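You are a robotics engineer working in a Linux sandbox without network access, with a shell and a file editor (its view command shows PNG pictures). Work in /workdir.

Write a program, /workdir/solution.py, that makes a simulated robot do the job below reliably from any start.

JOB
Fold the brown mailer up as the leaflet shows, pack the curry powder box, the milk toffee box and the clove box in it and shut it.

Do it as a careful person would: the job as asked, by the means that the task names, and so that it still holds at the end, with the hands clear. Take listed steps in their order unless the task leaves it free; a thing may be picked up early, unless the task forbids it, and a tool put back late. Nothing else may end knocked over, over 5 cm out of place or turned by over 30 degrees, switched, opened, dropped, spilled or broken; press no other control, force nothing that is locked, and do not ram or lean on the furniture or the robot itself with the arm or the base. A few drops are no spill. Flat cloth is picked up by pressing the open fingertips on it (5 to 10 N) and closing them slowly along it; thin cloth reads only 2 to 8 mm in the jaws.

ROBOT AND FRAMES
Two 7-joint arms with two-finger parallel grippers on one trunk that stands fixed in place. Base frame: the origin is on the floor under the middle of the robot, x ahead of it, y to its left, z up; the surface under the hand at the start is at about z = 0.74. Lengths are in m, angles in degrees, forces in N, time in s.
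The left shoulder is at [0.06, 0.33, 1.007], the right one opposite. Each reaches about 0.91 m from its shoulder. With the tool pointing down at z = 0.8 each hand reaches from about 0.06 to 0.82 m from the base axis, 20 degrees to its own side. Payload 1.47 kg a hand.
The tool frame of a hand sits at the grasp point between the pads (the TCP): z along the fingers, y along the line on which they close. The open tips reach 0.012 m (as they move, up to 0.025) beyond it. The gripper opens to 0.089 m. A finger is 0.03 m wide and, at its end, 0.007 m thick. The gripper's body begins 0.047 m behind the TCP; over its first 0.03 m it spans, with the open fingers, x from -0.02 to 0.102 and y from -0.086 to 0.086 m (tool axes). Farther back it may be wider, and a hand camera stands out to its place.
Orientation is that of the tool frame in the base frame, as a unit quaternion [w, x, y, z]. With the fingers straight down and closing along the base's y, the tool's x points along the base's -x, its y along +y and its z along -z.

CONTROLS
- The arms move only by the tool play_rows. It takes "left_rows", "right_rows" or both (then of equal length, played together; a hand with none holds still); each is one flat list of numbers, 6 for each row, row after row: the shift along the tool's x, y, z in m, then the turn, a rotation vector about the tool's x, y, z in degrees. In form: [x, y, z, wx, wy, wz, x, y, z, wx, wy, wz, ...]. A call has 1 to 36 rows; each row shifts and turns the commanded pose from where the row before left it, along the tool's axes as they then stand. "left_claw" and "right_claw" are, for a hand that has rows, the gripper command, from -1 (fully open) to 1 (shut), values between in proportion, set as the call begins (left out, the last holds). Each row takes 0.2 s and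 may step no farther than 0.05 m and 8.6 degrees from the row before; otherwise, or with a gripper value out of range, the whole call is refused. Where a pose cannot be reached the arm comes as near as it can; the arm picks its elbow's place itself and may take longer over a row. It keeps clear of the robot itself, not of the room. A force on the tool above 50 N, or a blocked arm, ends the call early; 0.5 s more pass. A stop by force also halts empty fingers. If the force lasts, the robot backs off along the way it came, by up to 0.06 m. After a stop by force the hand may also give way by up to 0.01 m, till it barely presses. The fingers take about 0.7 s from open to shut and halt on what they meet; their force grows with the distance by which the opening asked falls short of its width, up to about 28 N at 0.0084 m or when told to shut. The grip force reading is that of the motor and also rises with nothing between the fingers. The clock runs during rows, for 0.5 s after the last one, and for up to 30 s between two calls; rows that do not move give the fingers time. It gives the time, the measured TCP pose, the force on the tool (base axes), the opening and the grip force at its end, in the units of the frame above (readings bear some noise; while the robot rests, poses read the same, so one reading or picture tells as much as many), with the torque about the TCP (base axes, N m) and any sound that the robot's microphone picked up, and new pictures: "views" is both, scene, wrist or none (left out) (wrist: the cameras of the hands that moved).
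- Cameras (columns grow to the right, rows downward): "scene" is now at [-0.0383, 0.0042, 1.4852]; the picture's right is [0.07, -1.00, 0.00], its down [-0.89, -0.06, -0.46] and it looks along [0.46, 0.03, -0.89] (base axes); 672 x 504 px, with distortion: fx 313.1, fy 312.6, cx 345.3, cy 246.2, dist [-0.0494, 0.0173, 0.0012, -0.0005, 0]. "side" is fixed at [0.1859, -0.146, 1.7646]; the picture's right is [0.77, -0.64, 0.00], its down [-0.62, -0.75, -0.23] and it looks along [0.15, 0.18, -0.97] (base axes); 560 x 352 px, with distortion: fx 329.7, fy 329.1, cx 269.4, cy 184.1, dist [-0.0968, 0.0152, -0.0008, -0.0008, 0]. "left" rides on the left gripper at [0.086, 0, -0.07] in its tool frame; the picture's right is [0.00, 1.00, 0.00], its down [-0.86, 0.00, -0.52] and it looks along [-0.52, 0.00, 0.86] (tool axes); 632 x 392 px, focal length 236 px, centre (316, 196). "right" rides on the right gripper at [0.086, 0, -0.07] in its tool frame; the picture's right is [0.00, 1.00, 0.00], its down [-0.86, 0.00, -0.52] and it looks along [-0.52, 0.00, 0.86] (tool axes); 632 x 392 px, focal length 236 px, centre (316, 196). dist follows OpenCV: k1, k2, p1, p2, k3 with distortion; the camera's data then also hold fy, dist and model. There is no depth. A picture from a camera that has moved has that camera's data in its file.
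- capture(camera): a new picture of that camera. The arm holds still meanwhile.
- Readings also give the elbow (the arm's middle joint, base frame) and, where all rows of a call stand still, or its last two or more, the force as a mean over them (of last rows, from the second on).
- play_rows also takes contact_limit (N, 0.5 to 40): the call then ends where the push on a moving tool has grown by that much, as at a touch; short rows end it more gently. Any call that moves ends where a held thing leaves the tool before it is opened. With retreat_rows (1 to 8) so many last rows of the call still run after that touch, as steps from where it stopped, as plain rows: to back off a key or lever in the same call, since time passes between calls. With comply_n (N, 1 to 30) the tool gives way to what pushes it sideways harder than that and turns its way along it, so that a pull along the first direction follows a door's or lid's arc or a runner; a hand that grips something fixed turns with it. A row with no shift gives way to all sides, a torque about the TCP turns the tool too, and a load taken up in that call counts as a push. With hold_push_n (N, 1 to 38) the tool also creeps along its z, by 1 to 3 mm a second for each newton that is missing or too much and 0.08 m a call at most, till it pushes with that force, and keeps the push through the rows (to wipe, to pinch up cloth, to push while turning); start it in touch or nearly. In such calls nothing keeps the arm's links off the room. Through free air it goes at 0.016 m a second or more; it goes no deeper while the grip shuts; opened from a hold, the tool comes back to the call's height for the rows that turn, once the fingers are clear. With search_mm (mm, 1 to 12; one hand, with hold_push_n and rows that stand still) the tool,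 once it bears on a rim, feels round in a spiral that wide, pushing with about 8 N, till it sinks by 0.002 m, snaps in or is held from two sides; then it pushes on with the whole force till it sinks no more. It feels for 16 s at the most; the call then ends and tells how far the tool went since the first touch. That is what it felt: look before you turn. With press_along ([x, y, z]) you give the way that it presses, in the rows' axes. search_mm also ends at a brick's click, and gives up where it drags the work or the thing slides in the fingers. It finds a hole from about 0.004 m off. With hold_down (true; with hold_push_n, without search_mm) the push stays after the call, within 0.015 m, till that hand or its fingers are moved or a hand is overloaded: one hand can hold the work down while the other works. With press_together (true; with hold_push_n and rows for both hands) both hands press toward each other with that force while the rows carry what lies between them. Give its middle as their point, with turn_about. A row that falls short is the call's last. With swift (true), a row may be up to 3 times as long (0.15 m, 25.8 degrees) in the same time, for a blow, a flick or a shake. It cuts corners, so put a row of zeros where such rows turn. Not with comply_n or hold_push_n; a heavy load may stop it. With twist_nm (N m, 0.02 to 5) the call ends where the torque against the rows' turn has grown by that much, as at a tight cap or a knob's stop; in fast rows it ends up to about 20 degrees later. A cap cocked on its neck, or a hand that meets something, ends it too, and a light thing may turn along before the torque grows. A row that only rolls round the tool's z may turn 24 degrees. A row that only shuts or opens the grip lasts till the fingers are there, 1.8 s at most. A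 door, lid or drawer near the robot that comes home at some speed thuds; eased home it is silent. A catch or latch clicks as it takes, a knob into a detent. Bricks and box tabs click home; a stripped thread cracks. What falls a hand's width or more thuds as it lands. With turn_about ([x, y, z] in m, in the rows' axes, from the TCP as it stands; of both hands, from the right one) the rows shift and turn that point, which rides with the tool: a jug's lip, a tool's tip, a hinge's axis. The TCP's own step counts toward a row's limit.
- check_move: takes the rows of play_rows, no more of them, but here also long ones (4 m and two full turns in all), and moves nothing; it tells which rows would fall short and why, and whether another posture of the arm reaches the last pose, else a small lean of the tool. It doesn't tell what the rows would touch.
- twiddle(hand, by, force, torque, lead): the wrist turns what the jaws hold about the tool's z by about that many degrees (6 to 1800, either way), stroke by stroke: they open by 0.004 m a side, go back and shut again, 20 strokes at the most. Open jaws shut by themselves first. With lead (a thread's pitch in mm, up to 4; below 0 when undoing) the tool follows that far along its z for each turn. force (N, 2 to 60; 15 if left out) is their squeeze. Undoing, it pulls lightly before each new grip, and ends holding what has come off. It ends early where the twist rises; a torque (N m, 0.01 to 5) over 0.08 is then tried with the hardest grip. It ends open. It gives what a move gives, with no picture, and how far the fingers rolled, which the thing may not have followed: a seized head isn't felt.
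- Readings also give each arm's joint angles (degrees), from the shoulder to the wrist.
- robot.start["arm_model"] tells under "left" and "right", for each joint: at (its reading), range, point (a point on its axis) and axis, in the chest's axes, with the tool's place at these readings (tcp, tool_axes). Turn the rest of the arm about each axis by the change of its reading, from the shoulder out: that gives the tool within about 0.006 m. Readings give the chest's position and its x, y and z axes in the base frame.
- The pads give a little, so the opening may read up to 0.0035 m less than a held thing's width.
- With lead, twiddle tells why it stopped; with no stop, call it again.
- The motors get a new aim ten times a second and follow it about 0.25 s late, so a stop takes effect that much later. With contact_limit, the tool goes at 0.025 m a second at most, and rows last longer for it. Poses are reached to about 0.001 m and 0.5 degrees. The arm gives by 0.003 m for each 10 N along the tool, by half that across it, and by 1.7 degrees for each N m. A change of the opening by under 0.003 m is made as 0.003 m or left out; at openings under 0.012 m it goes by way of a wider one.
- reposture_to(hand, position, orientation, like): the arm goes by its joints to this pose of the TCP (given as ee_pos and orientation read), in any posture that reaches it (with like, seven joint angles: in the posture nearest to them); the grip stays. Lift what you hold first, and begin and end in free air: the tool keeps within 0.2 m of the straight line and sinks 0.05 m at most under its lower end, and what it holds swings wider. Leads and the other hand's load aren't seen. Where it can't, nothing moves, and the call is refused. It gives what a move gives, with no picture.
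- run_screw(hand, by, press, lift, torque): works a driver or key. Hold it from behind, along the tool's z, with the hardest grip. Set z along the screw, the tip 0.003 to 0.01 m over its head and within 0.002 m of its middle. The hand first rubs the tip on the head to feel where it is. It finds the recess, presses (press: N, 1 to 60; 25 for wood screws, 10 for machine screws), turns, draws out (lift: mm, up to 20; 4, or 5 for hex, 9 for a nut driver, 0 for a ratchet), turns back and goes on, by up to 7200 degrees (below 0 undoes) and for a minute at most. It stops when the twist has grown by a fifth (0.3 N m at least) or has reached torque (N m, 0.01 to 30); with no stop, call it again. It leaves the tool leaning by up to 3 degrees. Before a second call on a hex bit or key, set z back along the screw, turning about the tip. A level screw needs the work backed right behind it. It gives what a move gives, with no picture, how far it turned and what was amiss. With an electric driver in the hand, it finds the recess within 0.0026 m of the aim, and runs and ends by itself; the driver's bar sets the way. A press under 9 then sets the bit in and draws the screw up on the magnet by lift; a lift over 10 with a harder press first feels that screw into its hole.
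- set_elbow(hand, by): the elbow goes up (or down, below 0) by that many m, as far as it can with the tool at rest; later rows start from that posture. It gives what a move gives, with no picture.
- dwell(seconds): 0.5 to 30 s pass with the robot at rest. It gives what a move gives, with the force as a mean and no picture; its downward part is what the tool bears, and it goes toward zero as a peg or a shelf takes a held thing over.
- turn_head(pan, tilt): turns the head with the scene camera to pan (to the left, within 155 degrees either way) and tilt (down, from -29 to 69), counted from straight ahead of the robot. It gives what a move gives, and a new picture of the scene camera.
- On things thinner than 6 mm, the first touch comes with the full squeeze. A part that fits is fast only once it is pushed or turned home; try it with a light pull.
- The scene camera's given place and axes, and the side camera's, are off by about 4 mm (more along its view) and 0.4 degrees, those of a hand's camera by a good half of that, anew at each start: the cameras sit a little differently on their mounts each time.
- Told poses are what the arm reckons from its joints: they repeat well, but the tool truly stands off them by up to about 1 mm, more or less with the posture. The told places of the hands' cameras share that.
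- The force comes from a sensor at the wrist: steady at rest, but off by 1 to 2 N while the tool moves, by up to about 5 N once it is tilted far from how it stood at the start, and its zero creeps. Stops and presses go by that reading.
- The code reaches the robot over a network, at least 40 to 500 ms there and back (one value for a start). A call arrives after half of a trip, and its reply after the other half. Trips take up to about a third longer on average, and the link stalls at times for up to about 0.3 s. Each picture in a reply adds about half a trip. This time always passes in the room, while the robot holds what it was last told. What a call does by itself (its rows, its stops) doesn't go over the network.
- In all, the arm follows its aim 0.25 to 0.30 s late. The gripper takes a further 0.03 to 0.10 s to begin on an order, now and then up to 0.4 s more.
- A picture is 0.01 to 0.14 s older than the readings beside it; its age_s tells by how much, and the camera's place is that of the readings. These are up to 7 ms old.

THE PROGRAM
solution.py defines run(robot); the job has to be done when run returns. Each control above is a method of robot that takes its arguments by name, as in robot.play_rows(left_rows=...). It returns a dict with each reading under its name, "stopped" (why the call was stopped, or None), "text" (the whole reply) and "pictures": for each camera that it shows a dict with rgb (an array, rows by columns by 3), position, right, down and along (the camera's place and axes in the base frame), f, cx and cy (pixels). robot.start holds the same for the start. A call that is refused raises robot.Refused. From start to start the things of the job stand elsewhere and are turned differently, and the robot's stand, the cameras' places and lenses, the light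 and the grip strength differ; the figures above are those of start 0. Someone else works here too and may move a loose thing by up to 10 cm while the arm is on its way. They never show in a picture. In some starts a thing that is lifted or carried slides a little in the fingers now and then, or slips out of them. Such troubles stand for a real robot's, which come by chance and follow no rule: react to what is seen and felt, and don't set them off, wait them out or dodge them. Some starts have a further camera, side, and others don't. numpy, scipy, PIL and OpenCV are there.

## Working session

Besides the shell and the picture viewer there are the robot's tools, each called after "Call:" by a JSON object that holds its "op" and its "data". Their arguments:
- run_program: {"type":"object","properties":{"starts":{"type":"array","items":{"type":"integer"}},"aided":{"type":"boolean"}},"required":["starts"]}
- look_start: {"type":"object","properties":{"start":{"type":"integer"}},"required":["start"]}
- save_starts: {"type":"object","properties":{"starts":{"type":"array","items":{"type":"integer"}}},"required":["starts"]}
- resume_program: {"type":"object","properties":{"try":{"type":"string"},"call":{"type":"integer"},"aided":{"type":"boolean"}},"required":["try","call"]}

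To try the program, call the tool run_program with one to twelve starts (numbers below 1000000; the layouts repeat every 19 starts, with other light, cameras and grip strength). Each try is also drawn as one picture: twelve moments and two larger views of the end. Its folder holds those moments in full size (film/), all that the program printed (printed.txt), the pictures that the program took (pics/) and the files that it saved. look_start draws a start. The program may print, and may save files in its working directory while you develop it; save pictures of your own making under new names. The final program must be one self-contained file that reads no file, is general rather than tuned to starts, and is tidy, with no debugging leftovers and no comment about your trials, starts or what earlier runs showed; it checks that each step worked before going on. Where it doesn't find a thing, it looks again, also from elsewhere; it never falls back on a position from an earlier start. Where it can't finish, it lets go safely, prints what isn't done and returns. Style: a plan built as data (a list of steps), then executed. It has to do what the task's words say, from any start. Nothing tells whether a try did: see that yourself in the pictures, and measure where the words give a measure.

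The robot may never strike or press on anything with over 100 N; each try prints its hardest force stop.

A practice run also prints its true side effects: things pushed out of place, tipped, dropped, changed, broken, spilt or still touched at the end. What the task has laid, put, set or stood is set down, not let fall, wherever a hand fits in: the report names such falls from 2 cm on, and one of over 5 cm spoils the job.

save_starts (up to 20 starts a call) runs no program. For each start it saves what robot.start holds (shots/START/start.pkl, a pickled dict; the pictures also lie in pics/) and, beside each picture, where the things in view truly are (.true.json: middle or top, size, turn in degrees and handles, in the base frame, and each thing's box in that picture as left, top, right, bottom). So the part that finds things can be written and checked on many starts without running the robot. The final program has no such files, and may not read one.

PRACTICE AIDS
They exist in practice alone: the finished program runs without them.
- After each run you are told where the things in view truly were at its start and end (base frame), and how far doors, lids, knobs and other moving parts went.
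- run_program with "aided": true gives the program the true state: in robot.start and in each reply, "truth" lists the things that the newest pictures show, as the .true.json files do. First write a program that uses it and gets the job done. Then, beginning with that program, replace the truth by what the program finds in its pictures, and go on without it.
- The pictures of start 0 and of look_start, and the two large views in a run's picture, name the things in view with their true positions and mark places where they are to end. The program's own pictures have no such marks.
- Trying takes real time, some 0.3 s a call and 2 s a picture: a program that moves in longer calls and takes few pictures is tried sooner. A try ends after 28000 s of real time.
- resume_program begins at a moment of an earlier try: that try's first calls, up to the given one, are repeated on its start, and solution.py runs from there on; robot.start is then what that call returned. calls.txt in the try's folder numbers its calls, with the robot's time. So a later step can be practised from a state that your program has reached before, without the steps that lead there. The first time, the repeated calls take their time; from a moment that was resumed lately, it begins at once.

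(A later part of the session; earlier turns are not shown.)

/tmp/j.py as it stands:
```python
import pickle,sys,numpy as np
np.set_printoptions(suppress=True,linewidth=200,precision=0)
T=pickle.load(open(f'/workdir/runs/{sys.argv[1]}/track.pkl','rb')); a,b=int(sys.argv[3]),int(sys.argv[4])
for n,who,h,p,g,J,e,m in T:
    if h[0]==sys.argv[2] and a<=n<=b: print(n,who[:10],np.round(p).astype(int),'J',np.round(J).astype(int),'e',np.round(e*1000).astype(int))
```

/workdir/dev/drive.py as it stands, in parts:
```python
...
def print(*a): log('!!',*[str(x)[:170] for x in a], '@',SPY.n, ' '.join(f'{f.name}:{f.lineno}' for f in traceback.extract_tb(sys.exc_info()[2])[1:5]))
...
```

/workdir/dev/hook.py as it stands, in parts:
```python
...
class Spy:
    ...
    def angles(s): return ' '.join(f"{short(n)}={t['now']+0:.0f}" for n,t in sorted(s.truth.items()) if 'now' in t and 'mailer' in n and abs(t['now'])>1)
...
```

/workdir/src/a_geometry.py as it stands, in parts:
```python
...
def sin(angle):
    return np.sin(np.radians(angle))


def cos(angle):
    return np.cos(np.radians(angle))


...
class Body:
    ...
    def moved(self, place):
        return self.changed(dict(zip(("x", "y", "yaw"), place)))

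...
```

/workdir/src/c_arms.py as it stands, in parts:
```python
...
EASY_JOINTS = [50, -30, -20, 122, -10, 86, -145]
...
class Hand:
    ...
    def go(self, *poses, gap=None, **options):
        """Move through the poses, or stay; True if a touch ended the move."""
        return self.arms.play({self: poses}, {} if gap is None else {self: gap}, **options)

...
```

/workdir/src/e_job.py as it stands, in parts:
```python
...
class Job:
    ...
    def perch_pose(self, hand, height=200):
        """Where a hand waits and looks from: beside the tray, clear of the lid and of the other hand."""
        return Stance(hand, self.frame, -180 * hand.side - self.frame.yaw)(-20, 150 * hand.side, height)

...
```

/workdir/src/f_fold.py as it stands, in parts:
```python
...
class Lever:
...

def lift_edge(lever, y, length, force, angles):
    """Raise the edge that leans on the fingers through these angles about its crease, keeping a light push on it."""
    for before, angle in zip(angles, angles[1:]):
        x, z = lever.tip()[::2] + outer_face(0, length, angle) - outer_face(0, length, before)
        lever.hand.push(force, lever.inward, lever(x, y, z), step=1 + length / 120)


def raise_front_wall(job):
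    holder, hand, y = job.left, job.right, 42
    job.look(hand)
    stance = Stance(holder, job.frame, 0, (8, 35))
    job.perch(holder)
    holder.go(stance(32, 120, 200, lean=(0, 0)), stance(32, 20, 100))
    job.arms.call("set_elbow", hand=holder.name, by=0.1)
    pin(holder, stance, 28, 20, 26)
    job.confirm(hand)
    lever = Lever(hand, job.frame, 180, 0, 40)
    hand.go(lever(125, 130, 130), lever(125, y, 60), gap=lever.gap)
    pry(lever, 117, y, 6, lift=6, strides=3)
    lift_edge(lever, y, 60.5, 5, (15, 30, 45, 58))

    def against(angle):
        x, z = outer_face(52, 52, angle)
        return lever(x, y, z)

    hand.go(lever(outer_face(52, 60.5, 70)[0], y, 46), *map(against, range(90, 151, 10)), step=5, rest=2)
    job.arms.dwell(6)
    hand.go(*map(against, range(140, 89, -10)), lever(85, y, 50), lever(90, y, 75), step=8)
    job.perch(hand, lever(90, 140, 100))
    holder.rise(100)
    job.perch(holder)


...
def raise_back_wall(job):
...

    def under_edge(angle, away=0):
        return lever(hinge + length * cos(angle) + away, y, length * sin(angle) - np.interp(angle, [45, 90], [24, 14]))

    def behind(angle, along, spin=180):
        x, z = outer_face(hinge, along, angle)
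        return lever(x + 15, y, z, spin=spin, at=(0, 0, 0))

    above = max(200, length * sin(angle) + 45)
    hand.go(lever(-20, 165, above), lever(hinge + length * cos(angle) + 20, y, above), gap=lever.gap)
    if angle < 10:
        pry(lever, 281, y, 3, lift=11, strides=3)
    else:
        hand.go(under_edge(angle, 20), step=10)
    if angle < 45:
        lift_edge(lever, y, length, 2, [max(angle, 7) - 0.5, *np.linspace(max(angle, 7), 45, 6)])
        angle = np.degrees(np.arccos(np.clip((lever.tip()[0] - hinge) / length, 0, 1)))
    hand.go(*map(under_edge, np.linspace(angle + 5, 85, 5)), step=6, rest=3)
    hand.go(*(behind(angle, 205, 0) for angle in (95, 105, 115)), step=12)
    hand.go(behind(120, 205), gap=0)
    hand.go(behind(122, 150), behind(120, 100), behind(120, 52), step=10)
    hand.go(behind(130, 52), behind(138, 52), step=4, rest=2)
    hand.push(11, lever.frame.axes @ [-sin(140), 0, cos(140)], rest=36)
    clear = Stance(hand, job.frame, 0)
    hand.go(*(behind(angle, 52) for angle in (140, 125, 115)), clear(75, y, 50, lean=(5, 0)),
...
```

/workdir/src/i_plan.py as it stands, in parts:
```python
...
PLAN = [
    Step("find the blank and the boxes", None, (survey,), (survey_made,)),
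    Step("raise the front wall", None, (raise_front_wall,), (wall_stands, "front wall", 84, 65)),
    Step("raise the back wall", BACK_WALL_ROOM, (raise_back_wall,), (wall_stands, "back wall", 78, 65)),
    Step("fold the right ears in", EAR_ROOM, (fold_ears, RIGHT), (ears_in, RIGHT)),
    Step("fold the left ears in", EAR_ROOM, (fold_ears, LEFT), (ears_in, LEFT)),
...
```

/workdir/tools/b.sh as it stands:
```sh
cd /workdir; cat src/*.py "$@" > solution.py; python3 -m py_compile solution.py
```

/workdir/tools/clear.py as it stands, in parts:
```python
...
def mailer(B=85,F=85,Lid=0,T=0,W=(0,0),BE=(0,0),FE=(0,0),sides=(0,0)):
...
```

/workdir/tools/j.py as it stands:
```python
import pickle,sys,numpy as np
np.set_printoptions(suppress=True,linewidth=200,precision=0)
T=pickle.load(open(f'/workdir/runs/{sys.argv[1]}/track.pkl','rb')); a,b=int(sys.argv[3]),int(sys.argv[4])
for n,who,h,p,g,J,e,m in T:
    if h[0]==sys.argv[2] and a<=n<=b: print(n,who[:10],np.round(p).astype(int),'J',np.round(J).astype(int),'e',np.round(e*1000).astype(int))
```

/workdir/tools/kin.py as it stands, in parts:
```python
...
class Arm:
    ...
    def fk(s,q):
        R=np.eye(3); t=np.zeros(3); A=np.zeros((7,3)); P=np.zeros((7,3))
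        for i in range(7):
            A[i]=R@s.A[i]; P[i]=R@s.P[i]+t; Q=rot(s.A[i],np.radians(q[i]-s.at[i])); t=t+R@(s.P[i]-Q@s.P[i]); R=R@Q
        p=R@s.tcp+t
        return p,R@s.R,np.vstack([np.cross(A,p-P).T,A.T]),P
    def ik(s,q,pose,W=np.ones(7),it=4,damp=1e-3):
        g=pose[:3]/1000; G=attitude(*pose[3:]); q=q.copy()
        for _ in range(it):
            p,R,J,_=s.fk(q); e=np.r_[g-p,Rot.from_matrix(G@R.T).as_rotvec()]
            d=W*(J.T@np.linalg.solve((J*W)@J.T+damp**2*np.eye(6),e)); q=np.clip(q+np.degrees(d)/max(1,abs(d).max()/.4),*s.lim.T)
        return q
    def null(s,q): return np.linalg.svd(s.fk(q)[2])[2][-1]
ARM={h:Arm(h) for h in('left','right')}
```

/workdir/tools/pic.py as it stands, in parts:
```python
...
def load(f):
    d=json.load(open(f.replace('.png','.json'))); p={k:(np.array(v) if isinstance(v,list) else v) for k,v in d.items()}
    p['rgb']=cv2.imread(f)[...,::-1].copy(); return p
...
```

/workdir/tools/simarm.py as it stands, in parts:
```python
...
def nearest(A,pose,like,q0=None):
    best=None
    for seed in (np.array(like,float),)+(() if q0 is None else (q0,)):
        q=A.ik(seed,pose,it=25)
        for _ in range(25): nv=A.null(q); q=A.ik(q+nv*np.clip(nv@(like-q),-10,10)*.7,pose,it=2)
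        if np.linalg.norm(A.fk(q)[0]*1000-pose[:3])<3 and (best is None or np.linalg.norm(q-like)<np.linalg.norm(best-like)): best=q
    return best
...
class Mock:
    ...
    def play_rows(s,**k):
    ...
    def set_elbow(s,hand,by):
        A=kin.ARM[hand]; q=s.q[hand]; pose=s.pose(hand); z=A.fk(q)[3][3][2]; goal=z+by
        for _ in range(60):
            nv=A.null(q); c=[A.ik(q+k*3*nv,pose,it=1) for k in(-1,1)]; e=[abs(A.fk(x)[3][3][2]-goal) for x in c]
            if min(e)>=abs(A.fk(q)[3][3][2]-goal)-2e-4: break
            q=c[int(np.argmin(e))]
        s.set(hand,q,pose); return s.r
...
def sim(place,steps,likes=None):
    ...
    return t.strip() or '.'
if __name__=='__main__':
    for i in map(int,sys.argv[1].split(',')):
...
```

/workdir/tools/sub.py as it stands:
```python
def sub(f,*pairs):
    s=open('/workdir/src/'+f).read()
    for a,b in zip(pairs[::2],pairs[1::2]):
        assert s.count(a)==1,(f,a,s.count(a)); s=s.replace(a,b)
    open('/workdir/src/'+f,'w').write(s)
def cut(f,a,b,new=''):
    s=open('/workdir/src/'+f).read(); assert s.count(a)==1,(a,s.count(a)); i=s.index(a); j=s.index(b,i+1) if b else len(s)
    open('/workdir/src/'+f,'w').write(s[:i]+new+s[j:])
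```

```bash
cd /workdir && for s in 8 9 13; do echo "### $s"; grep -n "VAR\|raise_back_wall\|^==\|!!" runs/054_start$s/log.txt | cut -c1-140 | tail -32; done
```

```text
### 8
1:== 0 find the blank and the boxes n 0 t 0
17:== 1 raise the front wall n 22 t 48
53:== 2 raise the back wall n 57 t 134
67:70 raise_back_wall r[-10.3 -161.2 157. ] F[-0.3 -0.4 0.5] g60.0  
68:71 raise_back_wall r[-11.1 -161.7 135.9] F[0.2 0.1 0.4] g60.0  
75:78 raise_back_wall l[314. -35.9 199.8] F[0.1 -0.2 0.2] g40.0 (29)  
86:VAR C F=84 Lid=4 rFE=-5 rI=1
88:VAR C 7 [276.5 -34.9   4.1] [ 2.8  1.3 -0.3] F=84 Lid=4 rFE=-5 rI=1
90:VAR C 15 [271.6 -35.5  33.4] [ 0.9 -0.  -0.8] F=84 Lid=7 rFE=-5 rI=1 T=2
92:VAR C 22 [262.8 -35.3  62. ] [ 1.9 -0.3 -0.6] F=84 Lid=11 rFE=-5 rI=2 T=3
94:VAR C 30 [250.9 -35.7  88.3] [ 1.8  0.3 -0.5] B=17 F=84 Lid=14 rFE=-5 rI=2 T=4
96:VAR C 37 [236.3 -34.4 114. ] [ 2.1 -1.2 -0.3] B=24 F=84 Lid=14 rFE=-5 rI=2 rO=-2 T=4
98:VAR C 45 [219.5 -35.2 135.9] [ 1.4 -0.1 -0.6] B=31 F=84 Lid=14 rFE=-5 rI=2 rO=-2 T=4
99:102 raise_back_wall l[89.9 -35.5 210.1] F[0.9 -0.2 -0.5] (30)  
100:103 raise_back_wall l[-14.9 -34.8 187.5] F[0.7 -0.4 0. ] (30)  
101:104 raise_back_wall l[-30.8 -35.1 178.1] F[0.7 -0.4 0.2] g0.0 (29)  
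102:105 raise_back_wall l[46.6 -33.2 45.4] F[1.7 0.6 1.5] (29)  
103:106 raise_back_wall l[32.6 -36.2 38.3] F[3.9 1.6 2.2] (29)  
104:107 raise_back_wall l[26.1 -36.6 30.7] F[5. 3. 8.4] (29)  
105:108 raise_back_wall l[125.9 -34.7 49.2] F[-0.1 -0.2 0. ] (29)  
108:111 raise_back_wall r[-10.5 -163.2 47.1] F[0.1 -0.2 0.6] HELD 
109:112 raise_back_wall r[-8.7 -160.8 136.8] F[0.3 -0.5 0.4]  
114:== END lBE=-8 lFE=-5 rBE=-8 rFE=-5 T=1
### 9
1:== 0 find the blank and the boxes n 0 t 0
17:== 1 raise the front wall n 22 t 48
53:== 2 raise the back wall n 57 t 134
67:70 raise_back_wall r[-9.9 -160.7 199.6] F[0.1 -0.4 -0.1] g60.0  
68:71 raise_back_wall r[-9.3 -161.7 136. ] F[0.2 -0.8 -0.1] g60.0  
75:78 raise_back_wall l[313.2 -34.4 198.4] F[0.4 0.8 0.7] g39.9 (30)  
86:VAR A F=83 Lid=2 rFE=-1 rI=1
88:VAR A 7 [277.3 -35.6   3.1] [ 3.   1.3 -0.2] F=83 Lid=3 rFE=-1 rI=1
90:VAR A 15 [272.3 -35.7  33.4] [3.4 0.6 0.2] F=83 Lid=7 rFE=-1 rI=1 T=2
92:VAR A 22 [264.5 -35.   61.6] [ 1.9 -0.5  0. ] F=83 Lid=10 rFE=-1 rI=1 rO=-1 T=3
94:VAR A 30 [253.9 -34.7  87.8] [ 1.9  1.  -0.4] B=15 F=83 Lid=13 rFE=-1 rI=1 rO=-2 T=4
96:VAR A 37 [241.2 -35.  113.2] [2.2 0.3 0.1] B=22 F=83 Lid=14 rFE=-1 rI=1 rO=-2 T=4
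98:VAR A 45 [226.7 -34.8 135.6] [ 2.5 -0.3  0.4] B=29 F=83 Lid=13 rFE=-1 rI=1 rO=-2 T=4
99:102 raise_back_wall l[89.8 -34.3 207.8] F[0.8 0.2 0.4] (29)  
100:103 raise_back_wall l[-14.5 -33.9 187. ] F[0.9 -0. 0.5] (28)  
101:104 raise_back_wall l[-31. -34.7 178. ] F[0.5 0.5 1.3] g0.0 (28)  
102:105 raise_back_wall l[45.4 -35. 56.9] F[-9.6 1.4 33.2] ERR[0 0 10 0 1 0] J[-44 -48 80 149 58 60 -20] (30)  
103:106 raise_back_wall l[33.6 -34.8 35.9] F[3.2 0.8 2.2] (30)  
104:107 raise_back_wall l[27.5 -34.8 29.4] F[4.7 1.4 8.9] (30)  
105:108 raise_back_wall l[127. -34.8 50.1] F[0.2 0.6 0.2] (31)  
108:111 raise_back_wall r[-9.2 -167. 41.8] F[-0. -1.3 0.3] HELD 
109:112 raise_back_wall r[-7.9 -163. 136.8] F[-0.2 -0.6 0.4]  
114:== END lBE=-5 Lid=10 rBE=-5 T=1
### 13
1:== 0 find the blank and the boxes n 0 t 0
17:== 1 raise the front wall n 22 t 47
53:== 2 raise the back wall n 57 t 133
67:70 raise_back_wall r[-9.7 -160.7 156.6] F[0.1 -0. -0.1] g60.5  
68:71 raise_back_wall r[-10.5 -161.3 135.8] F[-0.1 0.7 0.2] g60.5  
75:78 raise_back_wall l[313. -36.5 201. ] F[0.1 0.1 -0.1] g40.1 (30)  
86:VAR E F=84 Lid=4 rFE=-8 rI=1 rTop=-1
88:VAR E 7 [275.7 -35.1   3.9] [ 4.   0.1 -0.4] F=84 Lid=4 rFE=-8 rI=1 rTop=-1
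90:VAR E 15 [270.1 -36.6  32.4] [ 1.1 -0.1 -0.8] F=84 Lid=8 rFE=-8 rI=1 rTop=-1 T=2
92:VAR E 22 [262.2 -35.3  61.3] [ 1.  -0.6 -1.1] B=13 F=84 Lid=11 rFE=-8 rI=2 rO=-2 T=3
94:VAR E 30 [252.4 -35.2  88.4] [ 1.5 -0.2 -1. ] B=17 F=84 Lid=13 rFE=-8 rI=2 rO=-2 T=4
96:VAR E 37 [241.2 -35.2 112.9] [ 1.2 -0.  -1. ] B=22 F=84 Lid=13 rFE=-8 rI=2 rO=-2 T=4
98:VAR E 45 [228.2 -34.4 135.7] [ 1.8 -0.3 -0.2] B=28 F=84 Lid=13 rFE=-8 rI=2 rO=-2 T=4
99:102 raise_back_wall l[89.6 -33.8 209.2] F[0.9 -0.4 -0.5] (30)  
100:103 raise_back_wall l[-14.9 -33.3 188.8] F[0.8 -0.3 -0.1] (30)  
101:104 raise_back_wall l[-31.9 -35.5 179.6] F[0.6 -0.3 0.3] g0.0 (30)  
102:105 raise_back_wall l[45.2 -35.5 47.5] F[2.3 -0.7 1.3] (30)  
103:106 raise_back_wall l[32.6 -35.8 37.8] F[3.4 -0.8 2.1] (30)  
104:107 raise_back_wall l[26.7 -36.1 29.8] F[4.6 0.9 8.9] (30)  
105:108 raise_back_wall l[125.6 -33.8 50. ] F[-0.1 -0.5 -0.1] (30)  
108:111 raise_back_wall r[-10.9 -164.7 19. ] F[-0.2 -0.2 -0.4] HELD 
109:112 raise_back_wall r[-8.8 -163.5 137.7] F[-0.2 0. 0.2]  
114:== END lBE=-8 lFE=-8 Lid=11 rBE=-8 rFE=-8 T=1
```

```bash
cd /workdir && python3 - <<'E'
exec(open('tools/sub.py').read())
sub('f_fold.py','''def lift_edge(lever, y, length, force, angles):
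    """Raise the edge that leans on the fingers through these angles about its crease, keeping a light push on it."""
    for before, angle in zip(angles, angles[1:]):
''','''def lift_edge(lever, y, length, angles, forces):
    """Raise the edge that leans on the fingers through these angles about its crease, keeping a light push on it."""
    for before, angle, force in zip(angles, angles[1:], forces):
''','lift_edge(lever, y, 60.5, 5, (15, 30, 45, 58))','lift_edge(lever, y, 60.5, (15, 30, 45, 58), (5, 5, 5))',
'''    def under_edge(angle, away=0):
        return lever(hinge + length * cos(angle) + away, y, length * sin(angle) - np.interp(angle, [45, 90], [24, 14]))
''','''    def under_edge(angle, away=0, below=14):
        return lever(hinge + length * cos(angle) + away, y, length * sin(angle) - below)
''','hand.go(under_edge(angle, 20), step=10)','hand.go(under_edge(angle, 20, 22), step=10)',
'''        lift_edge(lever, y, length, 2, [max(angle, 7) - 0.5, *np.linspace(max(angle, 7), 45, 6)])
''','''        angles = np.linspace(max(angle, 7), 45, 6)
        lift_edge(lever, y, length, [angles[0] - 0.5, *angles], np.interp(angles, [14, 30], [3, 4.5]))
''')
E
sh tools/b.sh; time python3 tools/simarm.py 2,3,4
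```

```text
== 2 raise the back wall
110 J7=-175@932 / . | J7=-175@926 / . | J7=-175@921 / . | E354@932 J2=118@1054 J4=-3@926 J6=178@732 J7=-173@1043 / .
170 J7=-175@921 / . | J7=-175@1043 / . | J7=-175@1043 / . | E344@932 J2=118@932 J4=-3@921 J6=178@1053 J7=-175@1043 / .
230 J7=-175@1043 / . | J7=-175@1043 / . | J7=-175@1043 / . | E339@932 J2=118@932 J4=-3@921 J6=176@1053 J7=-175@1043 / .
280 J7=-175@1043 / . | J7=-175@1043 / . | J7=-175@1043 / . | J7=-175@1043 / .
== 3 fold the right ears in
110 J4=170@906 / E55@1091 J1=175@1089 J4=174@1094 J6=-95@732 w-95@732 | . / E43@1091 J1=175@1089 J4=166@1094 J6=-95@732 w-95@732 | . / E37@1091 J1=175@1089 J6=-95@732 w-95@732 | J7=-168@906 / w6@1090
170 J4=175@906 / E135@1091 J1=175@1091 J4=167@1094 J6=-95@734 w-95@734 | J4=169@906 / E126@1091 J1=175@1088 J6=-95@734 w-95@734 | . / w1@1088 | J7=-175@906 / w8@1088
230 J4=178@906 / E216@1091 J1=175@1089 J6=-95@734 w-95@734 | J4=171@906 / w-3@1088 | J7=-169@906 / w1@1088 | J7=-175@905 / w4@1088
280 J4=178@906 J7=-169@732 / J6=-90@734 w-90@734 | J4=171@906 J7=-169@732 / J6=-95@734 w-95@734 | J7=-171@732 / E934@734 J1=175@1089 J2=118@1088 J4=-3@1088 J6=-95@1088 J7=-175@1088 w-95@1088 | J7=-175@905 / w-0@1091
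== 4 fold the left ears in
110 E92@1090 J4=181@1094 / J7=172@906 | E8@1090 J4=181@1089 / . | J4=174@1090 / . | J4=167@1090 / .
170 E91@1090 J4=181@1089 / . | E14@1090 J4=181@1090 / . | J4=175@1090 / . | J4=168@1090 / .
230 E53@1090 J4=181@1089 / . | J4=180@1090 / . | J4=173@1090 / . | J4=166@1090 / .
280 J4=181@1090 J7=-168@737 / . | J4=175@1090 J7=-169@737 / . | J4=169@1090 J7=-171@737 / . | J7=-175@1091 / .
real	0m17.671s
user	0m17.651s
sys	0m0.054s
```

```bash
cd /workdir && python3 - <<'E'
import pickle,numpy as np
S=pickle.load(open('shots/9/start.pkl','rb'))
for h in('left','right'):
    m=S['arm_model'][h]; print(h,m['range']); print(np.round(m['axis'],2).tolist()); print(np.round(m['point'],3).tolist()); print(m['at'])
E
```

```text
left [[-175.0, 175.0], [-116.0, 118.0], [-175.0, 175.0], [-3.0, 181.0], [-175.0, 175.0], [-95.0, 178.0], [-175.0, 175.0]]
[[0.0, 0.0, -1.0], [0.62, 0.78, 0.0], [0.25, -0.2, -0.95], [0.41, 0.91, -0.08], [-0.89, 0.42, 0.19], [0.43, 0.9, 0.0], [0.0, -0.0, 1.0]]
[[0.06, 0.33, 0.0], [0.06, 0.33, 0.0], [-0.014, 0.389, 0.277], [0.032, 0.369, 0.294], [0.352, 0.225, 0.304], [0.352, 0.225, 0.304], [0.42, 0.192, 0.207]]
[38.47, -18.85, -14.71, 119.25, -4.83, 79.12, -154.67]
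right [[-175.0, 175.0], [-116.0, 118.0], [-175.0, 175.0], [-3.0, 181.0], [-175.0, 175.0], [-95.0, 178.0], [-175.0, 175.0]]
[[0.0, 0.0, 1.0], [-0.82, 0.57, 0.0], [-0.1, -0.15, 0.98], [-0.5, 0.86, 0.08], [0.82, 0.5, -0.26], [-0.52, 0.85, -0.0], [-0.0, -0.0, -1.0]]
[[0.06, -0.33, 0.0], [0.06, -0.33, 0.0], [0.03, -0.374, 0.288], [0.075, -0.348, 0.297], [0.378, -0.172, 0.281], [0.378, -0.172, 0.281], [0.443, -0.133, 0.183]]
[55.19, -10.45, -25.56, 114.83, -4.85, 74.81, -148.83]
```

```bash
cd /workdir && cat > tools/swiv.py <<'E'
import sys; sys.argv=[sys.argv[0]]+sys.argv[1:]
src=open('tools/simarm.py').read(); exec(src[:src.index("if __name__")])
def family(h,place=(380,170,0)):
    robot=Mock(); job=Job(robot); job.mailer=job.mailer.moved(place); hand=job.left if h=='left' else job.right
    pose=job.perch_pose(hand); A=kin.ARM[h]; q0=nearest(A,pose,np.array(EASY_JOINTS,float)); out=[q0]
    for sg in(-1,1):
        q=q0.copy(); prev=A.null(q)*sg
        for k in range(70):
            nv=A.null(q); nv*=np.sign(nv@prev); prev=nv; q=A.ik(q+3*nv,pose,it=2)
            out.append(q) if sg>0 else out.insert(0,q)
    return out
if __name__=='__main__':
    for h in('left','right'):
        for q in family(h)[::8]: print(h,np.round(q).astype(int),np.round(kin.ARM[h].fk(q)[3][3]*1000))
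E
python3 tools/swiv.py
```

```text
left [  -1  -34    2  148    1   66 -175] [ -61.  327. 1279.]
left [  -1  -34    2  148    1   66 -175] [ -61.  327. 1279.]
left [  -1  -34    2  148    1   66 -175] [ -61.  327. 1279.]
left [  -1  -34    2  148    1   66 -175] [ -61.  327. 1279.]
left [  -1  -34    2  148    1   66 -175] [ -61.  327. 1279.]
left [   0  -34    2  148    1   66 -175] [ -61.  328. 1279.]
left [   2  -34    0  148    0   66 -175] [ -60.  335. 1279.]
left [  14  -35  -10  148   -6   67 -172] [ -58.  369. 1277.]
left [  30  -37  -24  147  -15   68 -164] [ -51.  417. 1269.]
left [  45  -43  -36  147  -25   72 -155] [ -38.  469. 1251.]
left [  59  -51  -45  146  -34   78 -146] [ -15.  524. 1220.]
left [  71  -62  -51  144  -43   87 -136] [  20.  573. 1173.]
left [  82  -75  -53  142  -51   98 -127] [  65.  608. 1114.]
left [  93  -88  -52  141  -58  111 -119] [ 117.  619. 1048.]
left [ 104 -101  -48  139  -63  125 -112] [171. 605. 985.]
left [ 117 -112  -41  138  -66  139 -105] [220. 570. 934.]
left [ 127 -116  -33  136  -68  149 -100] [254. 538. 918.]
left [ 130 -116  -31  136  -68  151  -98] [263. 529. 919.]
right [ -52  -54   76  115   52   86 -169] [ -43. -117. 1188.]
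right [ -47  -39   80  116   40   76 -161] [ -24. -163. 1239.]
right [ -43  -25   83  118   27   68 -151] [   9. -212. 1275.]
right [ -36  -11   81  119   13   64 -140] [  50. -258. 1296.]
right [ -21   -4   69  119    4   63 -134] [  76. -283. 1301.]
right [  -4   -2   53  119    2   63 -132] [  83. -290. 1301.]
right [  13   -2   36  119    1   62 -131] [  86. -292. 1301.]
right [  30   -1   19  119    1   62 -131] [  88. -294. 1301.]
right [  47   -1    2  119    0   62 -131] [  89. -295. 1301.]
right [  64   -1  -14  119    0   62 -130] [  91. -297. 1301.]
right [  81   -2  -31  119   -1   62 -130] [  93. -298. 1301.]
right [  98   -2  -48  119   -2   63 -129] [  95. -300. 1301.]
right [ 115   -3  -65  119   -3   63 -128] [ 101. -305. 1301.]
right [ 132   -8  -79  119   -9   63 -123] [ 120. -320. 1298.]
right [ 140  -21  -83  118  -23   66 -113] [ 169. -354. 1283.]
right [ 145  -35  -81  117  -37   73 -103] [ 223. -382. 1251.]
right [149 -50 -78 115 -49  83 -94] [ 273. -397. 1204.]
right [154 -65 -73 114 -60  95 -87] [ 315. -397. 1146.]
```

View /workdir/start0/pics/000_scene.png

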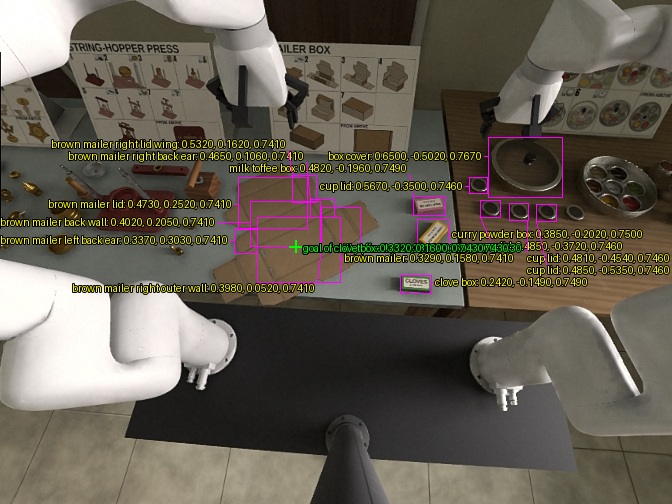

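```bash
cd /workdir && cat > tools/scan.py <<'E'
import sys
src=open('tools/simarm.py').read(); exec(src[:src.index("if __name__")])
def margin(rec,h):
    R=[r for r in rec if r[2]==h]
    if not R: return '   .   '
    Q=np.array([r[3] for r in R]); err=np.array([r[4] for r in R]); lim=kin.ARM[h].lim; m=np.minimum(Q-lim[:,0],lim[:,1]-Q).min(0); m[3]=99; m[6]=99
    return err.max(),m.min(),Q[:,5].min(),max(r[5] for r in R),abs(Q[:,6]).max()
CAND={'right':[[-47,-39,80,116,40,76,-161],[47,-1,2,119,0,62,-131],[-40,21,97,118,-23,66,-113],[-35,35,99,117,-37,73,-103],[-31,50,102,115,-49,83,-94],[-26,65,107,114,-60,95,-87]],
'left':[[14,-35,-10,148,-6,67,-172],[30,-37,-24,147,-15,68,-164],[45,-43,-36,147,-25,72,-155],[59,-51,-45,146,-34,78,-146],[71,-62,-51,144,-43,87,-136],[82,-75,-53,142,-51,98,-127]]}
if __name__=='__main__':
  places=[(x,y,0) for x in(345,385,420) for y in(110,170,240)]
  for i in map(int,sys.argv[1].split(',')):
    print('==',i,PLAN[i].name,' (bad places; min limit margin, min J6, max step, max J7)')
    for k in range(6):
        res=[sim(p,[i],{h:CAND[h][k] for h in CAND})[i] for p in places]; t=''
        for h in('left','right'):
            M=np.array([margin(r,h) for r in res]); bad=M[:,0]>3; G=M[~bad] if (~bad).any() else M
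            t+=f"  {h[0]} {''.join('X' if b else '.' for b in bad)} {G[:,1].min():4.0f} {G[:,2].min():4.0f} {G[:,3].max():4.0f} {G[:,4].max():4.0f}"
        print(k,t)
E
(python3 tools/scan.py 1,2,3,4,5 > /tmp/s1.txt &  python3 tools/scan.py 6,10,11,12,13 > /tmp/s2.txt; wait); cat /tmp/s1.txt /tmp/s2.txt
```

```text
== 1 raise the front wall  (bad places; min limit margin, min J6, max step, max J7)
0   l .........   69   34    9  175  r .........   50   49    9  174
1   l .........   67   38   11  171  r .........   76   18    8  140
2   l .........   59   41   13  160  r .........   50   24   34  151
3   l .........   50   45   16  153  r .........   57   28   22  115
4   l .....X...   45   45   26  153  r .........   52   43   10  103
5   l .....X..X    0   25   27  175  r .........   42   63    8   95
== 2 raise the back wall  (bad places; min limit margin, min J6, max step, max J7)
0   l ......XX.   25   31   28  175  r .........   24   74   10  169
1   l ......XX.   25   31   28  175  r .........   92   13   17  147
2   l ......XX.   25   31   29  175  r .........   15    1   27  153
3   l ....X.XX.    0   30   35  175  r .........   18    0   20  154
4   l X..X..XX.    2   31   25  156  r .........   27   -0   17  158
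5   l ...X..XXX    2   31   18  144  r .........   34    0   24  157
== 3 fold the right ears in  (bad places; min limit margin, min J6, max step, max J7)
0   l .........   65   11    9  175  r .........   30   48   16  162
1   l .........   61   11   11  175  r XX.......   17   -3   87  141
2   l .........   55   11   27  175  r .........    0  -95   71  142
3   l .........   47   12   34  175  r .....X...    0  -95   61  142
4   l .........   37   20   10  147  r .........    0  -94   62  151
5   l .........   26   52    7  139  r .X..X....   28  -42   46  161
== 4 fold the left ears in  (bad places; min limit margin, min J6, max step, max J7)
0   l XXX......   68   21   14  175  r .........   17   69    8  163
1   l XX.......   63   20   16  173  r .........   78   15   18  168
2   l XX.......   55   20   24  166  r .........    4   13   17  175
3   l XX......X   43  -18   31  158  r .........   10   14   22  175
4   l .........   37  -18   13  147  r .........   18   16   34  175
5   l .........   25  -18   12  138  r .........   34   21   31  175
== 5 fold and lock the left wall  (bad places; min limit margin, min J6, max step, max J7)
0   l .........   72    8   12  175  r .........   10   74   12  170
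1   l .........   70    8   11  175  r .........   72   24   21  168
2   l .........   64    9   11  175  r .........   12   24   38  175
3   l .........   49   10   24  162  r .........   17   24   38  175
4   l .........   45   14   11  149  r .........   24   24   37  175
5   l .........   31   45    7  141  r .........   26   24   37  175
== 6 fold and lock the right wall  (bad places; min limit margin, min J6, max step, max J7)
0   l .........   64    9   11  175  r .........   46   47    7  174
1   l .........   62   10   11  175  r .........   81    9   15  141
2   l .........   56   11   11  167  r .........   18   -7   28  137
3   l .........   49   12   28  160  r .........   50   -7   17  109
4   l .........   38   29   10  147  r .........   55   -2    8  102
5   l .........   24   59    8  138  r .........   33   30    7   95
== 10 fold the left wing in  (bad places; min limit margin, min J6, max step, max J7)
0   l .........   32   36   33  175  r ........X   28   74   21  169
1   l .........   32   36   21  175  r ........X   74   62   21  149
2   l .........   32   36   10  175  r ........X   16   65   21  162
3   l .........   31   37    8  175  r ........X   21   65   21  163
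4   l .........   16   47    7  171  r ........X   27   65   28  164
5   l .........    0   63    8  162  r ........X   37   62   25  166
== 11 fold the right wing in  (bad places; min limit margin, min J6, max step, max J7)
0   l .........   71   61    7  175  r ...XX.X..    0  -13   46  175
1   l .........   69   61    7  175  r .X.....X.    1   -4   41  175
2   l .........   62   61    7  166  r .........   36  -13   19  146
3   l .........   54   61    7  156  r .........   27  -15   14  137
4   l .........   43   62    9  147  r .........   14   22   11  130
5   l .........   31   64   11  139  r .........    0   43   10  125
== 12 fold the flap  (bad places; min limit margin, min J6, max step, max J7)
0   l .XX..X...   60  -15   11  175  r .........   53   40    7  169
1   l .XX..X...   63  -15   18  169  r .........   88   24   10  140
2   l .XX..X...   66  -17   31  159  r .........   47   20   26  145
3   l .XX......   57  -21   41  156  r .........   53   41   14  113
4   l ..X......   50   10   25  154  r .........   54   59    7  104
5   l ..X......   38   34   12  143  r .........   48   76    6   96
== 13 shut the lid  (bad places; min limit margin, min J6, max step, max J7)
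0   l .XX......   52   14   13  175  r ........X   41   70   14  164
1   l .XX......   51   12   12  175  r .........   58   35   33  139
2   l .XX......   46   11   13  168  r .........   33   38   31  137
3   l .XX......   40   13   13  158  r .........   39   39   31  104
4   l ..X......   31   21   13  149  r .........   44   39   32  100
5   l ..X......   18   43   12  141  r .........   46   34   33   96
```

```bash
cd /workdir && cat > tools/scan2.py <<'E'
import sys
src=open('tools/scan.py').read(); exec(src[:src.index("if __name__=='__main__':\n  places")])
for i in map(int,sys.argv[1].split(',')):
    print('==',i,PLAN[i].name,'left J4 max (cand 4; cand 5) / right J4 min; x=330,360,390,420')
    for y in(80,130,180,230):
        t=''
        for x in(330,360,390,420):
            r=sim((x,y,0),[i],{'left':CAND['left'][4],'right':CAND['right'][4 if i==11 else 0]})[i]; r5=sim((x,y,0),[i],{'left':CAND['left'][5],'right':CAND['right'][4 if i==11 else 0]})[i]
            f=lambda r,h:np.array([a[3] for a in r if a[2]==h]); e=lambda r,h:'X' if max(a[4] for a in r if a[2]==h)>3 else ' '
            t+=f" | {f(r,'left')[:,3].max():.0f}{e(r,'left')}{f(r5,'left')[:,3].max():.0f}{e(r5,'left')}/{f(r,'right')[:,3].min():3.0f}{e(r,'right')}"
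        print(f'{y:3d}',t)
E
(python3 tools/scan2.py 3,4,5,6 > /tmp/s1.txt &  python3 tools/scan2.py 10,11,12,13 > /tmp/s2.txt; wait); cat /tmp/s1.txt /tmp/s2.txt
```

```text
== 3 fold the right ears in left J4 max (cand 4; cand 5) / right J4 min; x=330,360,390,420
 80  | 162 157 /131  | 157 152 /128  | 151 147 /124  | 145 142 /120 
130  | 164 162 /125  | 159 157 /121  | 154 152 /117  | 149 146 /113 
180  | 167 166 /117  | 162 160 /114  | 157 155 /110  | 151 149 /106 
230  | 169 168 /109  | 164 163 /105  | 158 157 /101  | 152 151 / 97 
== 4 fold the left ears in left J4 max (cand 4; cand 5) / right J4 min; x=330,360,390,420
 80  | 181X181X/130  | 177 176 /127  | 172 171 /123  | 166 165 /119 
130  | 181X181 /124  | 177 175 /121  | 171 169 /117  | 165 163 /113 
180  | 181X181 /117  | 176 174 /113  | 170 168 /110  | 165 163 /105 
230  | 179 178 /108  | 174 172 /104  | 168 167 /100  | 163 161 / 96 
== 5 fold and lock the left wall left J4 max (cand 4; cand 5) / right J4 min; x=330,360,390,420
 80  | 173 169 /106  | 168 164 /100  | 163 158 / 94  | 157 152 / 86 
130  | 171 169 /100  | 167 163 / 94  | 162 157 / 87  | 156 152 / 79 
180  | 169 168 / 93  | 164 162 / 86  | 158 157 / 79  | 153 151 / 70 
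230  | 170 169 / 83  | 164 163 / 76  | 158 158 / 68  | 153 152 / 58 
== 6 fold and lock the right wall left J4 max (cand 4; cand 5) / right J4 min; x=330,360,390,420
 80  | 165 162 /133  | 160 157 /130  | 155 152 /126  | 150 147 /122 
130  | 168 167 /124  | 163 161 /121  | 157 156 /118  | 152 150 /114 
180  | 171 170 /114  | 165 164 /111  | 159 158 /108  | 154 153 /104 
230  | 172 171 /104  | 166 165 /100  | 160 160 / 96  | 154 154 / 92 
== 10 fold the left wing in left J4 max (cand 4; cand 5) / right J4 min; x=330,360,390,420
 80  | 163 161 / 96  | 158 155 / 92  | 152 150 / 87  | 147 144 / 81 
130  | 160 158 / 87  | 155 153 / 82  | 150 148 / 77  | 144 142 / 70 
180  | 156 154 / 76  | 151 149 / 70  | 146 144 / 64  | 141 139 / 55 
230  | 150 149 / 61  | 146 144 / 54  | 141 140 / 43  | 137 135 / -3X
== 11 fold the right wing in left J4 max (cand 4; cand 5) / right J4 min; x=330,360,390,420
 80  | 150 148 /124  | 145 144 /121  | 141 139 /117  | 136 135 /112 
130  | 151 149 /118  | 147 145 /115  | 142 141 /111  | 137 136 /106 
180  | 151 149 /111  | 147 145 /107  | 142 141 /103  | 138 136 / 99 
230  | 150 148 /103  | 146 144 / 99  | 141 140 / 94  | 137 135 / 89 
== 12 fold the flap left J4 max (cand 4; cand 5) / right J4 min; x=330,360,390,420
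 80  | 168 167 /125  | 163 163 /122  | 159 159 /118  | 154 154 /114 
130  | 177 175 /119  | 171 170 /116  | 165 165 /112  | 159 160 /108 
180  | 181X181X/112  | 177 176 /108  | 169 170 /104  | 163 164 /100 
230  | 181X181X/103  | 181X180 / 99  | 172 173 / 95  | 165 167 / 90 
== 13 shut the lid left J4 max (cand 4; cand 5) / right J4 min; x=330,360,390,420
 80  | 174 172 / 97  | 170 168 / 90  | 166 163 / 83  | 161 159 / 75 
130  | 180 178 / 90  | 175 173 / 84  | 170 168 / 76  | 165 163 / 67 
180  | 181X181X/ 82  | 179 177 / 75  | 174 172 / 66  | 168 166 / 55 
230  | 181X181X/ 72  | 180 179 / 64  | 175 173 / 53  | 169 167 / 34 
```

```bash
cd /workdir && python3 - <<'E'
import pickle,glob,numpy as np
np.set_printoptions(suppress=True,linewidth=200,precision=0)
out=[]
for f in sorted(glob.glob('runs/0[45]*/track.pkl')):
    try: T=pickle.load(open(f,'rb'))
    except Exception as e: continue
    for t in T:
        if len(t)>=7 and t[2]=='left' and t[5][3]>168: out.append((t[5][3],f[5:16],t[0],t[1],t[5],t[3]))
out.sort(key=lambda a:-a[0])
seen=set()
for o in out:
    if (o[1],o[3]) in seen: continue
    seen.add((o[1],o[3])); print(*o[1:])
    if len(seen)>14: break
E
grep -h "ERR" runs/053_start7/log.txt | head -5 | cut -c1-200; grep -h PLACE runs/054_*/log.txt | cut -c1-150
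```

```text
051_start3/ 159 fold_ear [  10. -108.  -82.  181.  -74.  104. -109.] [ 206.  390.  799. -123.   -2.    8.]
051_start3/ 161 let_go [  13. -116.  -87.  181.  -79.  112. -106.] [ 209.  384.  795. -123.   -2.    8.]
049_start7/ 161 fold_ear [  25.  -54.  -52.  181.  -43.   50. -115.] [ 252.  320.  799. -135.   -0.    8.]
051_start13 160 fold_ear [  27.  -32.  -35.  181.  -21.   28. -121.] [ 266.  288.  775. -136.    0.    8.]
051_start9/ 258 fold_ear [  28.  -52.  -50.  181.  -41.   48. -112.] [ 253.  307.  798. -135.    0.    8.]
051_start9/ 612 shut_lid [  64.  -49.  -54.  180.  -53.   28. -113.] [ 268.  154.  833. -175.   -9.   19.]
053_start13 248 fold_ear [  21.  -26.  -19.  179.    0.   26. -132.] [ 275.  282.  775. -136.    0.    8.]
051_start1/ 179 fold_ear [  29.  -25.  -18.  179.    2.   24. -132.] [ 270.  250.  774. -143.    1.    8.]
053_start1/ 219 fold_ear [  33.  -25.  -26.  179.   -7.   24. -127.] [ 272.  255.  773. -143.    1.    8.]
051_start3/ 117 pin [  27.  -25.  -29.  178.  -28.   20. -143.] [ 300.  288.  780. -168.   -6.    3.]
053_start4/ 281 fold_ear [  24.  -22.  -31.  176.   -7.   24. -133.] [ 294.  308.  773. -134.    0.    8.]
051_start9/ 581 fold_flap [ 25. -51.   3. 176. -65.  24.  -3.] [370. 203. 943. -86. -49.  -4.]
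049_start9/ 162 fold_ear [  24.  -21.  -29.  176.   -6.   24. -133.] [ 296.  302.  773. -135.    0.    8.]
051_start3/ 136 fold_ears [  28.  -45.  -26.  175.  -24.   43. -143.] [ 301.  287.  840. -168.   -6.    3.]
048_start9/ 162 fold_ear [  25.  -21.  -29.  175.   -5.   24. -133.] [ 297.  300.  774. -136.    0.    8.]
205 fold_ear l[25.4 134.5 24.5] F[-0.4 0.8 0.2] ERR[24 -49 -68 1 -1 0] J[-128 68 66 169 -88 25 52] (24)  
207 let_go l[25.1 134.3 24.7] F[-0.2 0.8 0.2] ERR[27 -37 -53 0 0 0] J[-128 68 66 169 -88 25 52] (24)  
209 perch l[25.1 134.3 24.7] F[-0.3 0.7 0.2] g0.0 ERR[36 1 -252 0 -24 34] J[-128 68 66 169 -88 25 52] (24)  
210 perch l[25.1 134.3 24.7] F[-0.4 0.7 0.2] ERR[36 1 -252 -153 -24 34] J[-128 68 66 169 -88 25 52] (24)  
218 perch l[25.1 135. 24.6] F[-0.5 0.6 0.2] g0.0 ERR[36 2 -252 -153 -24 34] J[-128 68 66 169 -88 25 52]  
   PLACE [395.9 159.2 -32.7] -> [291.9 207.2  -4. ] crowding [0.] [1.] depth [96.3]
   PLACE [334.4  90.1   8.5] -> [446.4 250.1  24. ] crowding [325.5] [19936.] depth [-154.7]
   PLACE [430.3 161.1  12.9] -> [342.3 169.1   0. ] crowding [0.] [0.] depth [94.1]
   PLACE [313.3 186.5  20.5] -> [321.3 234.5 -12. ] crowding [0.] [1.] depth [126.3]
   PLACE [346.1 212.8  21.8] -> [282.1 252.8   0. ] crowding [0.5] [12.2] depth [88.2]
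   PLACE [442.7 208.9 -19.9] -> [378.7 176.9   0. ] crowding [0.] [0.] depth [83.]
   PLACE [336.7 182.6   7.7] -> [336.7 206.6   0. ] crowding [0.] [1.] depth [92.2]
   PLACE [340.4 156.9  -5.1] -> [300.4 172.9 -12. ] crowding [0.] [12.2] depth [106.6]
```

```bash
cd /workdir && python3 tools/j.py 053_start7 l 190 212 | cut -c1-170; ls runs/053_start7 | grep -v "^cap_\|^state"; grep -n "^20[4-9]\b" runs/053_start7/calls.txt | cut -c1-400; grep -n "^!!" runs/053_start7/log.txt | head -3 | cut -c1-250
```

```text
199 fold_ear [414 357 903   9 -29  36] J [-133   84   95  158  -56   46   23] e [-101  578 1044]
200 fold_ear [418 318 798  10 -29  36] J [-121   77   69  158  -83   26   32] e [ -46  604 1055]
201 fold_ear [420 288 773  10 -29  36] J [-113   78   62  156  -98   22   44] e [ -10  617 1044]
202 fold_ear [353 222 770  35 -19  41] J [-114   78   60  165  -98   27   74] e [ -15  616 1042]
203 fold_ear [353 222 770  35 -19  41] J [-114   78   60  165  -98   27   74] e [ -15  616 1043]
204 fold_ear [360 282 771  27 -24  34] J [-123   70   63  166  -96   25   59] e [ -54  595 1082]
205 fold_ear [355 291 783  27 -24  33] J [-128   68   66  169  -88   25   52] e [ -73  581 1096]
206 let_go [355 291 783  27 -24  34] J [-128   68   66  169  -88   25   52] e [ -73  581 1096]
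207 let_go [355 291 783  27 -24  34] J [-128   68   66  169  -88   25   52] e [ -73  581 1096]
208 let_go [355 291 783  27 -24  34] J [-128   68   66  169  -88   25   52] e [ -73  581 1096]
209 perch [355 291 783  27 -24  34] J [-128   68   66  169  -88   25   52] e [ -73  581 1096]
210 perch [ 355  291  783 -333  -24   34] J [-128   68   66  169  -88   25   52] e [ -73  581 1096]
calls.txt
film
film.png
log.txt
pics
printed.txt
rows.pkl
solution.py
track.pkl
204:204 526.5 s play_rows
205:205 527.5 s play_rows
206:206 528.8 s play_rows
207:207 529.7 s play_rows
208:208 530.5 s play_rows
209:209 531.4 s play_rows
212:!! fold the left ears in: the left hand did not get where it was sent @ 205 fold_ears:1107 fold_ear:1093 go:447 play:572
230:!! checking after: fold the left ears in: the left hand did not get where it was sent @ 221 ears_in:1487 go:447 play:572
260:!! fold the left ears in: the mailer does not look as it should @ 249 fold_ears:1104 confirm:804 spied:1666 locate:780
```

```bash
cd /workdir && cp solution.py /tmp/plain.py && cat > solution.py <<'E'
import numpy as np
def run(robot):
    def show(n,r): print(n, r.get('stopped'), r.get('left_joint angles'), r.get('left_ee_pos'), r.get('left_elbow'), r['text'][:330].replace('\n',' | '))
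    print(robot.start['text'][:500])
    for name,row in (('back',[0,0,-0.02,0,0,0]),('fwd',[0,0,0.01,0,0,0]),('x',[0.01,0,0,0,0,0]),('-x',[-0.01,0,0,0,0,0]),('y',[0,0.01,0,0,0,0]),('-y',[0,-0.01,0,0,0,0])):
        r=robot.check_move(left_rows=row*3); print(name,r['text'][:400].replace('\n',' | '))
    show('back',robot.play_rows(left_rows=[0,0,-0.01,0,0,0]*2))
    try: show('elbow',robot.set_elbow(hand='left',by=0.1))
    except robot.Refused as e: print('refused',e)
    show('back',robot.play_rows(left_rows=[0,0,-0.01,0,0,0]*2))
E
```

```text
(no output)
```

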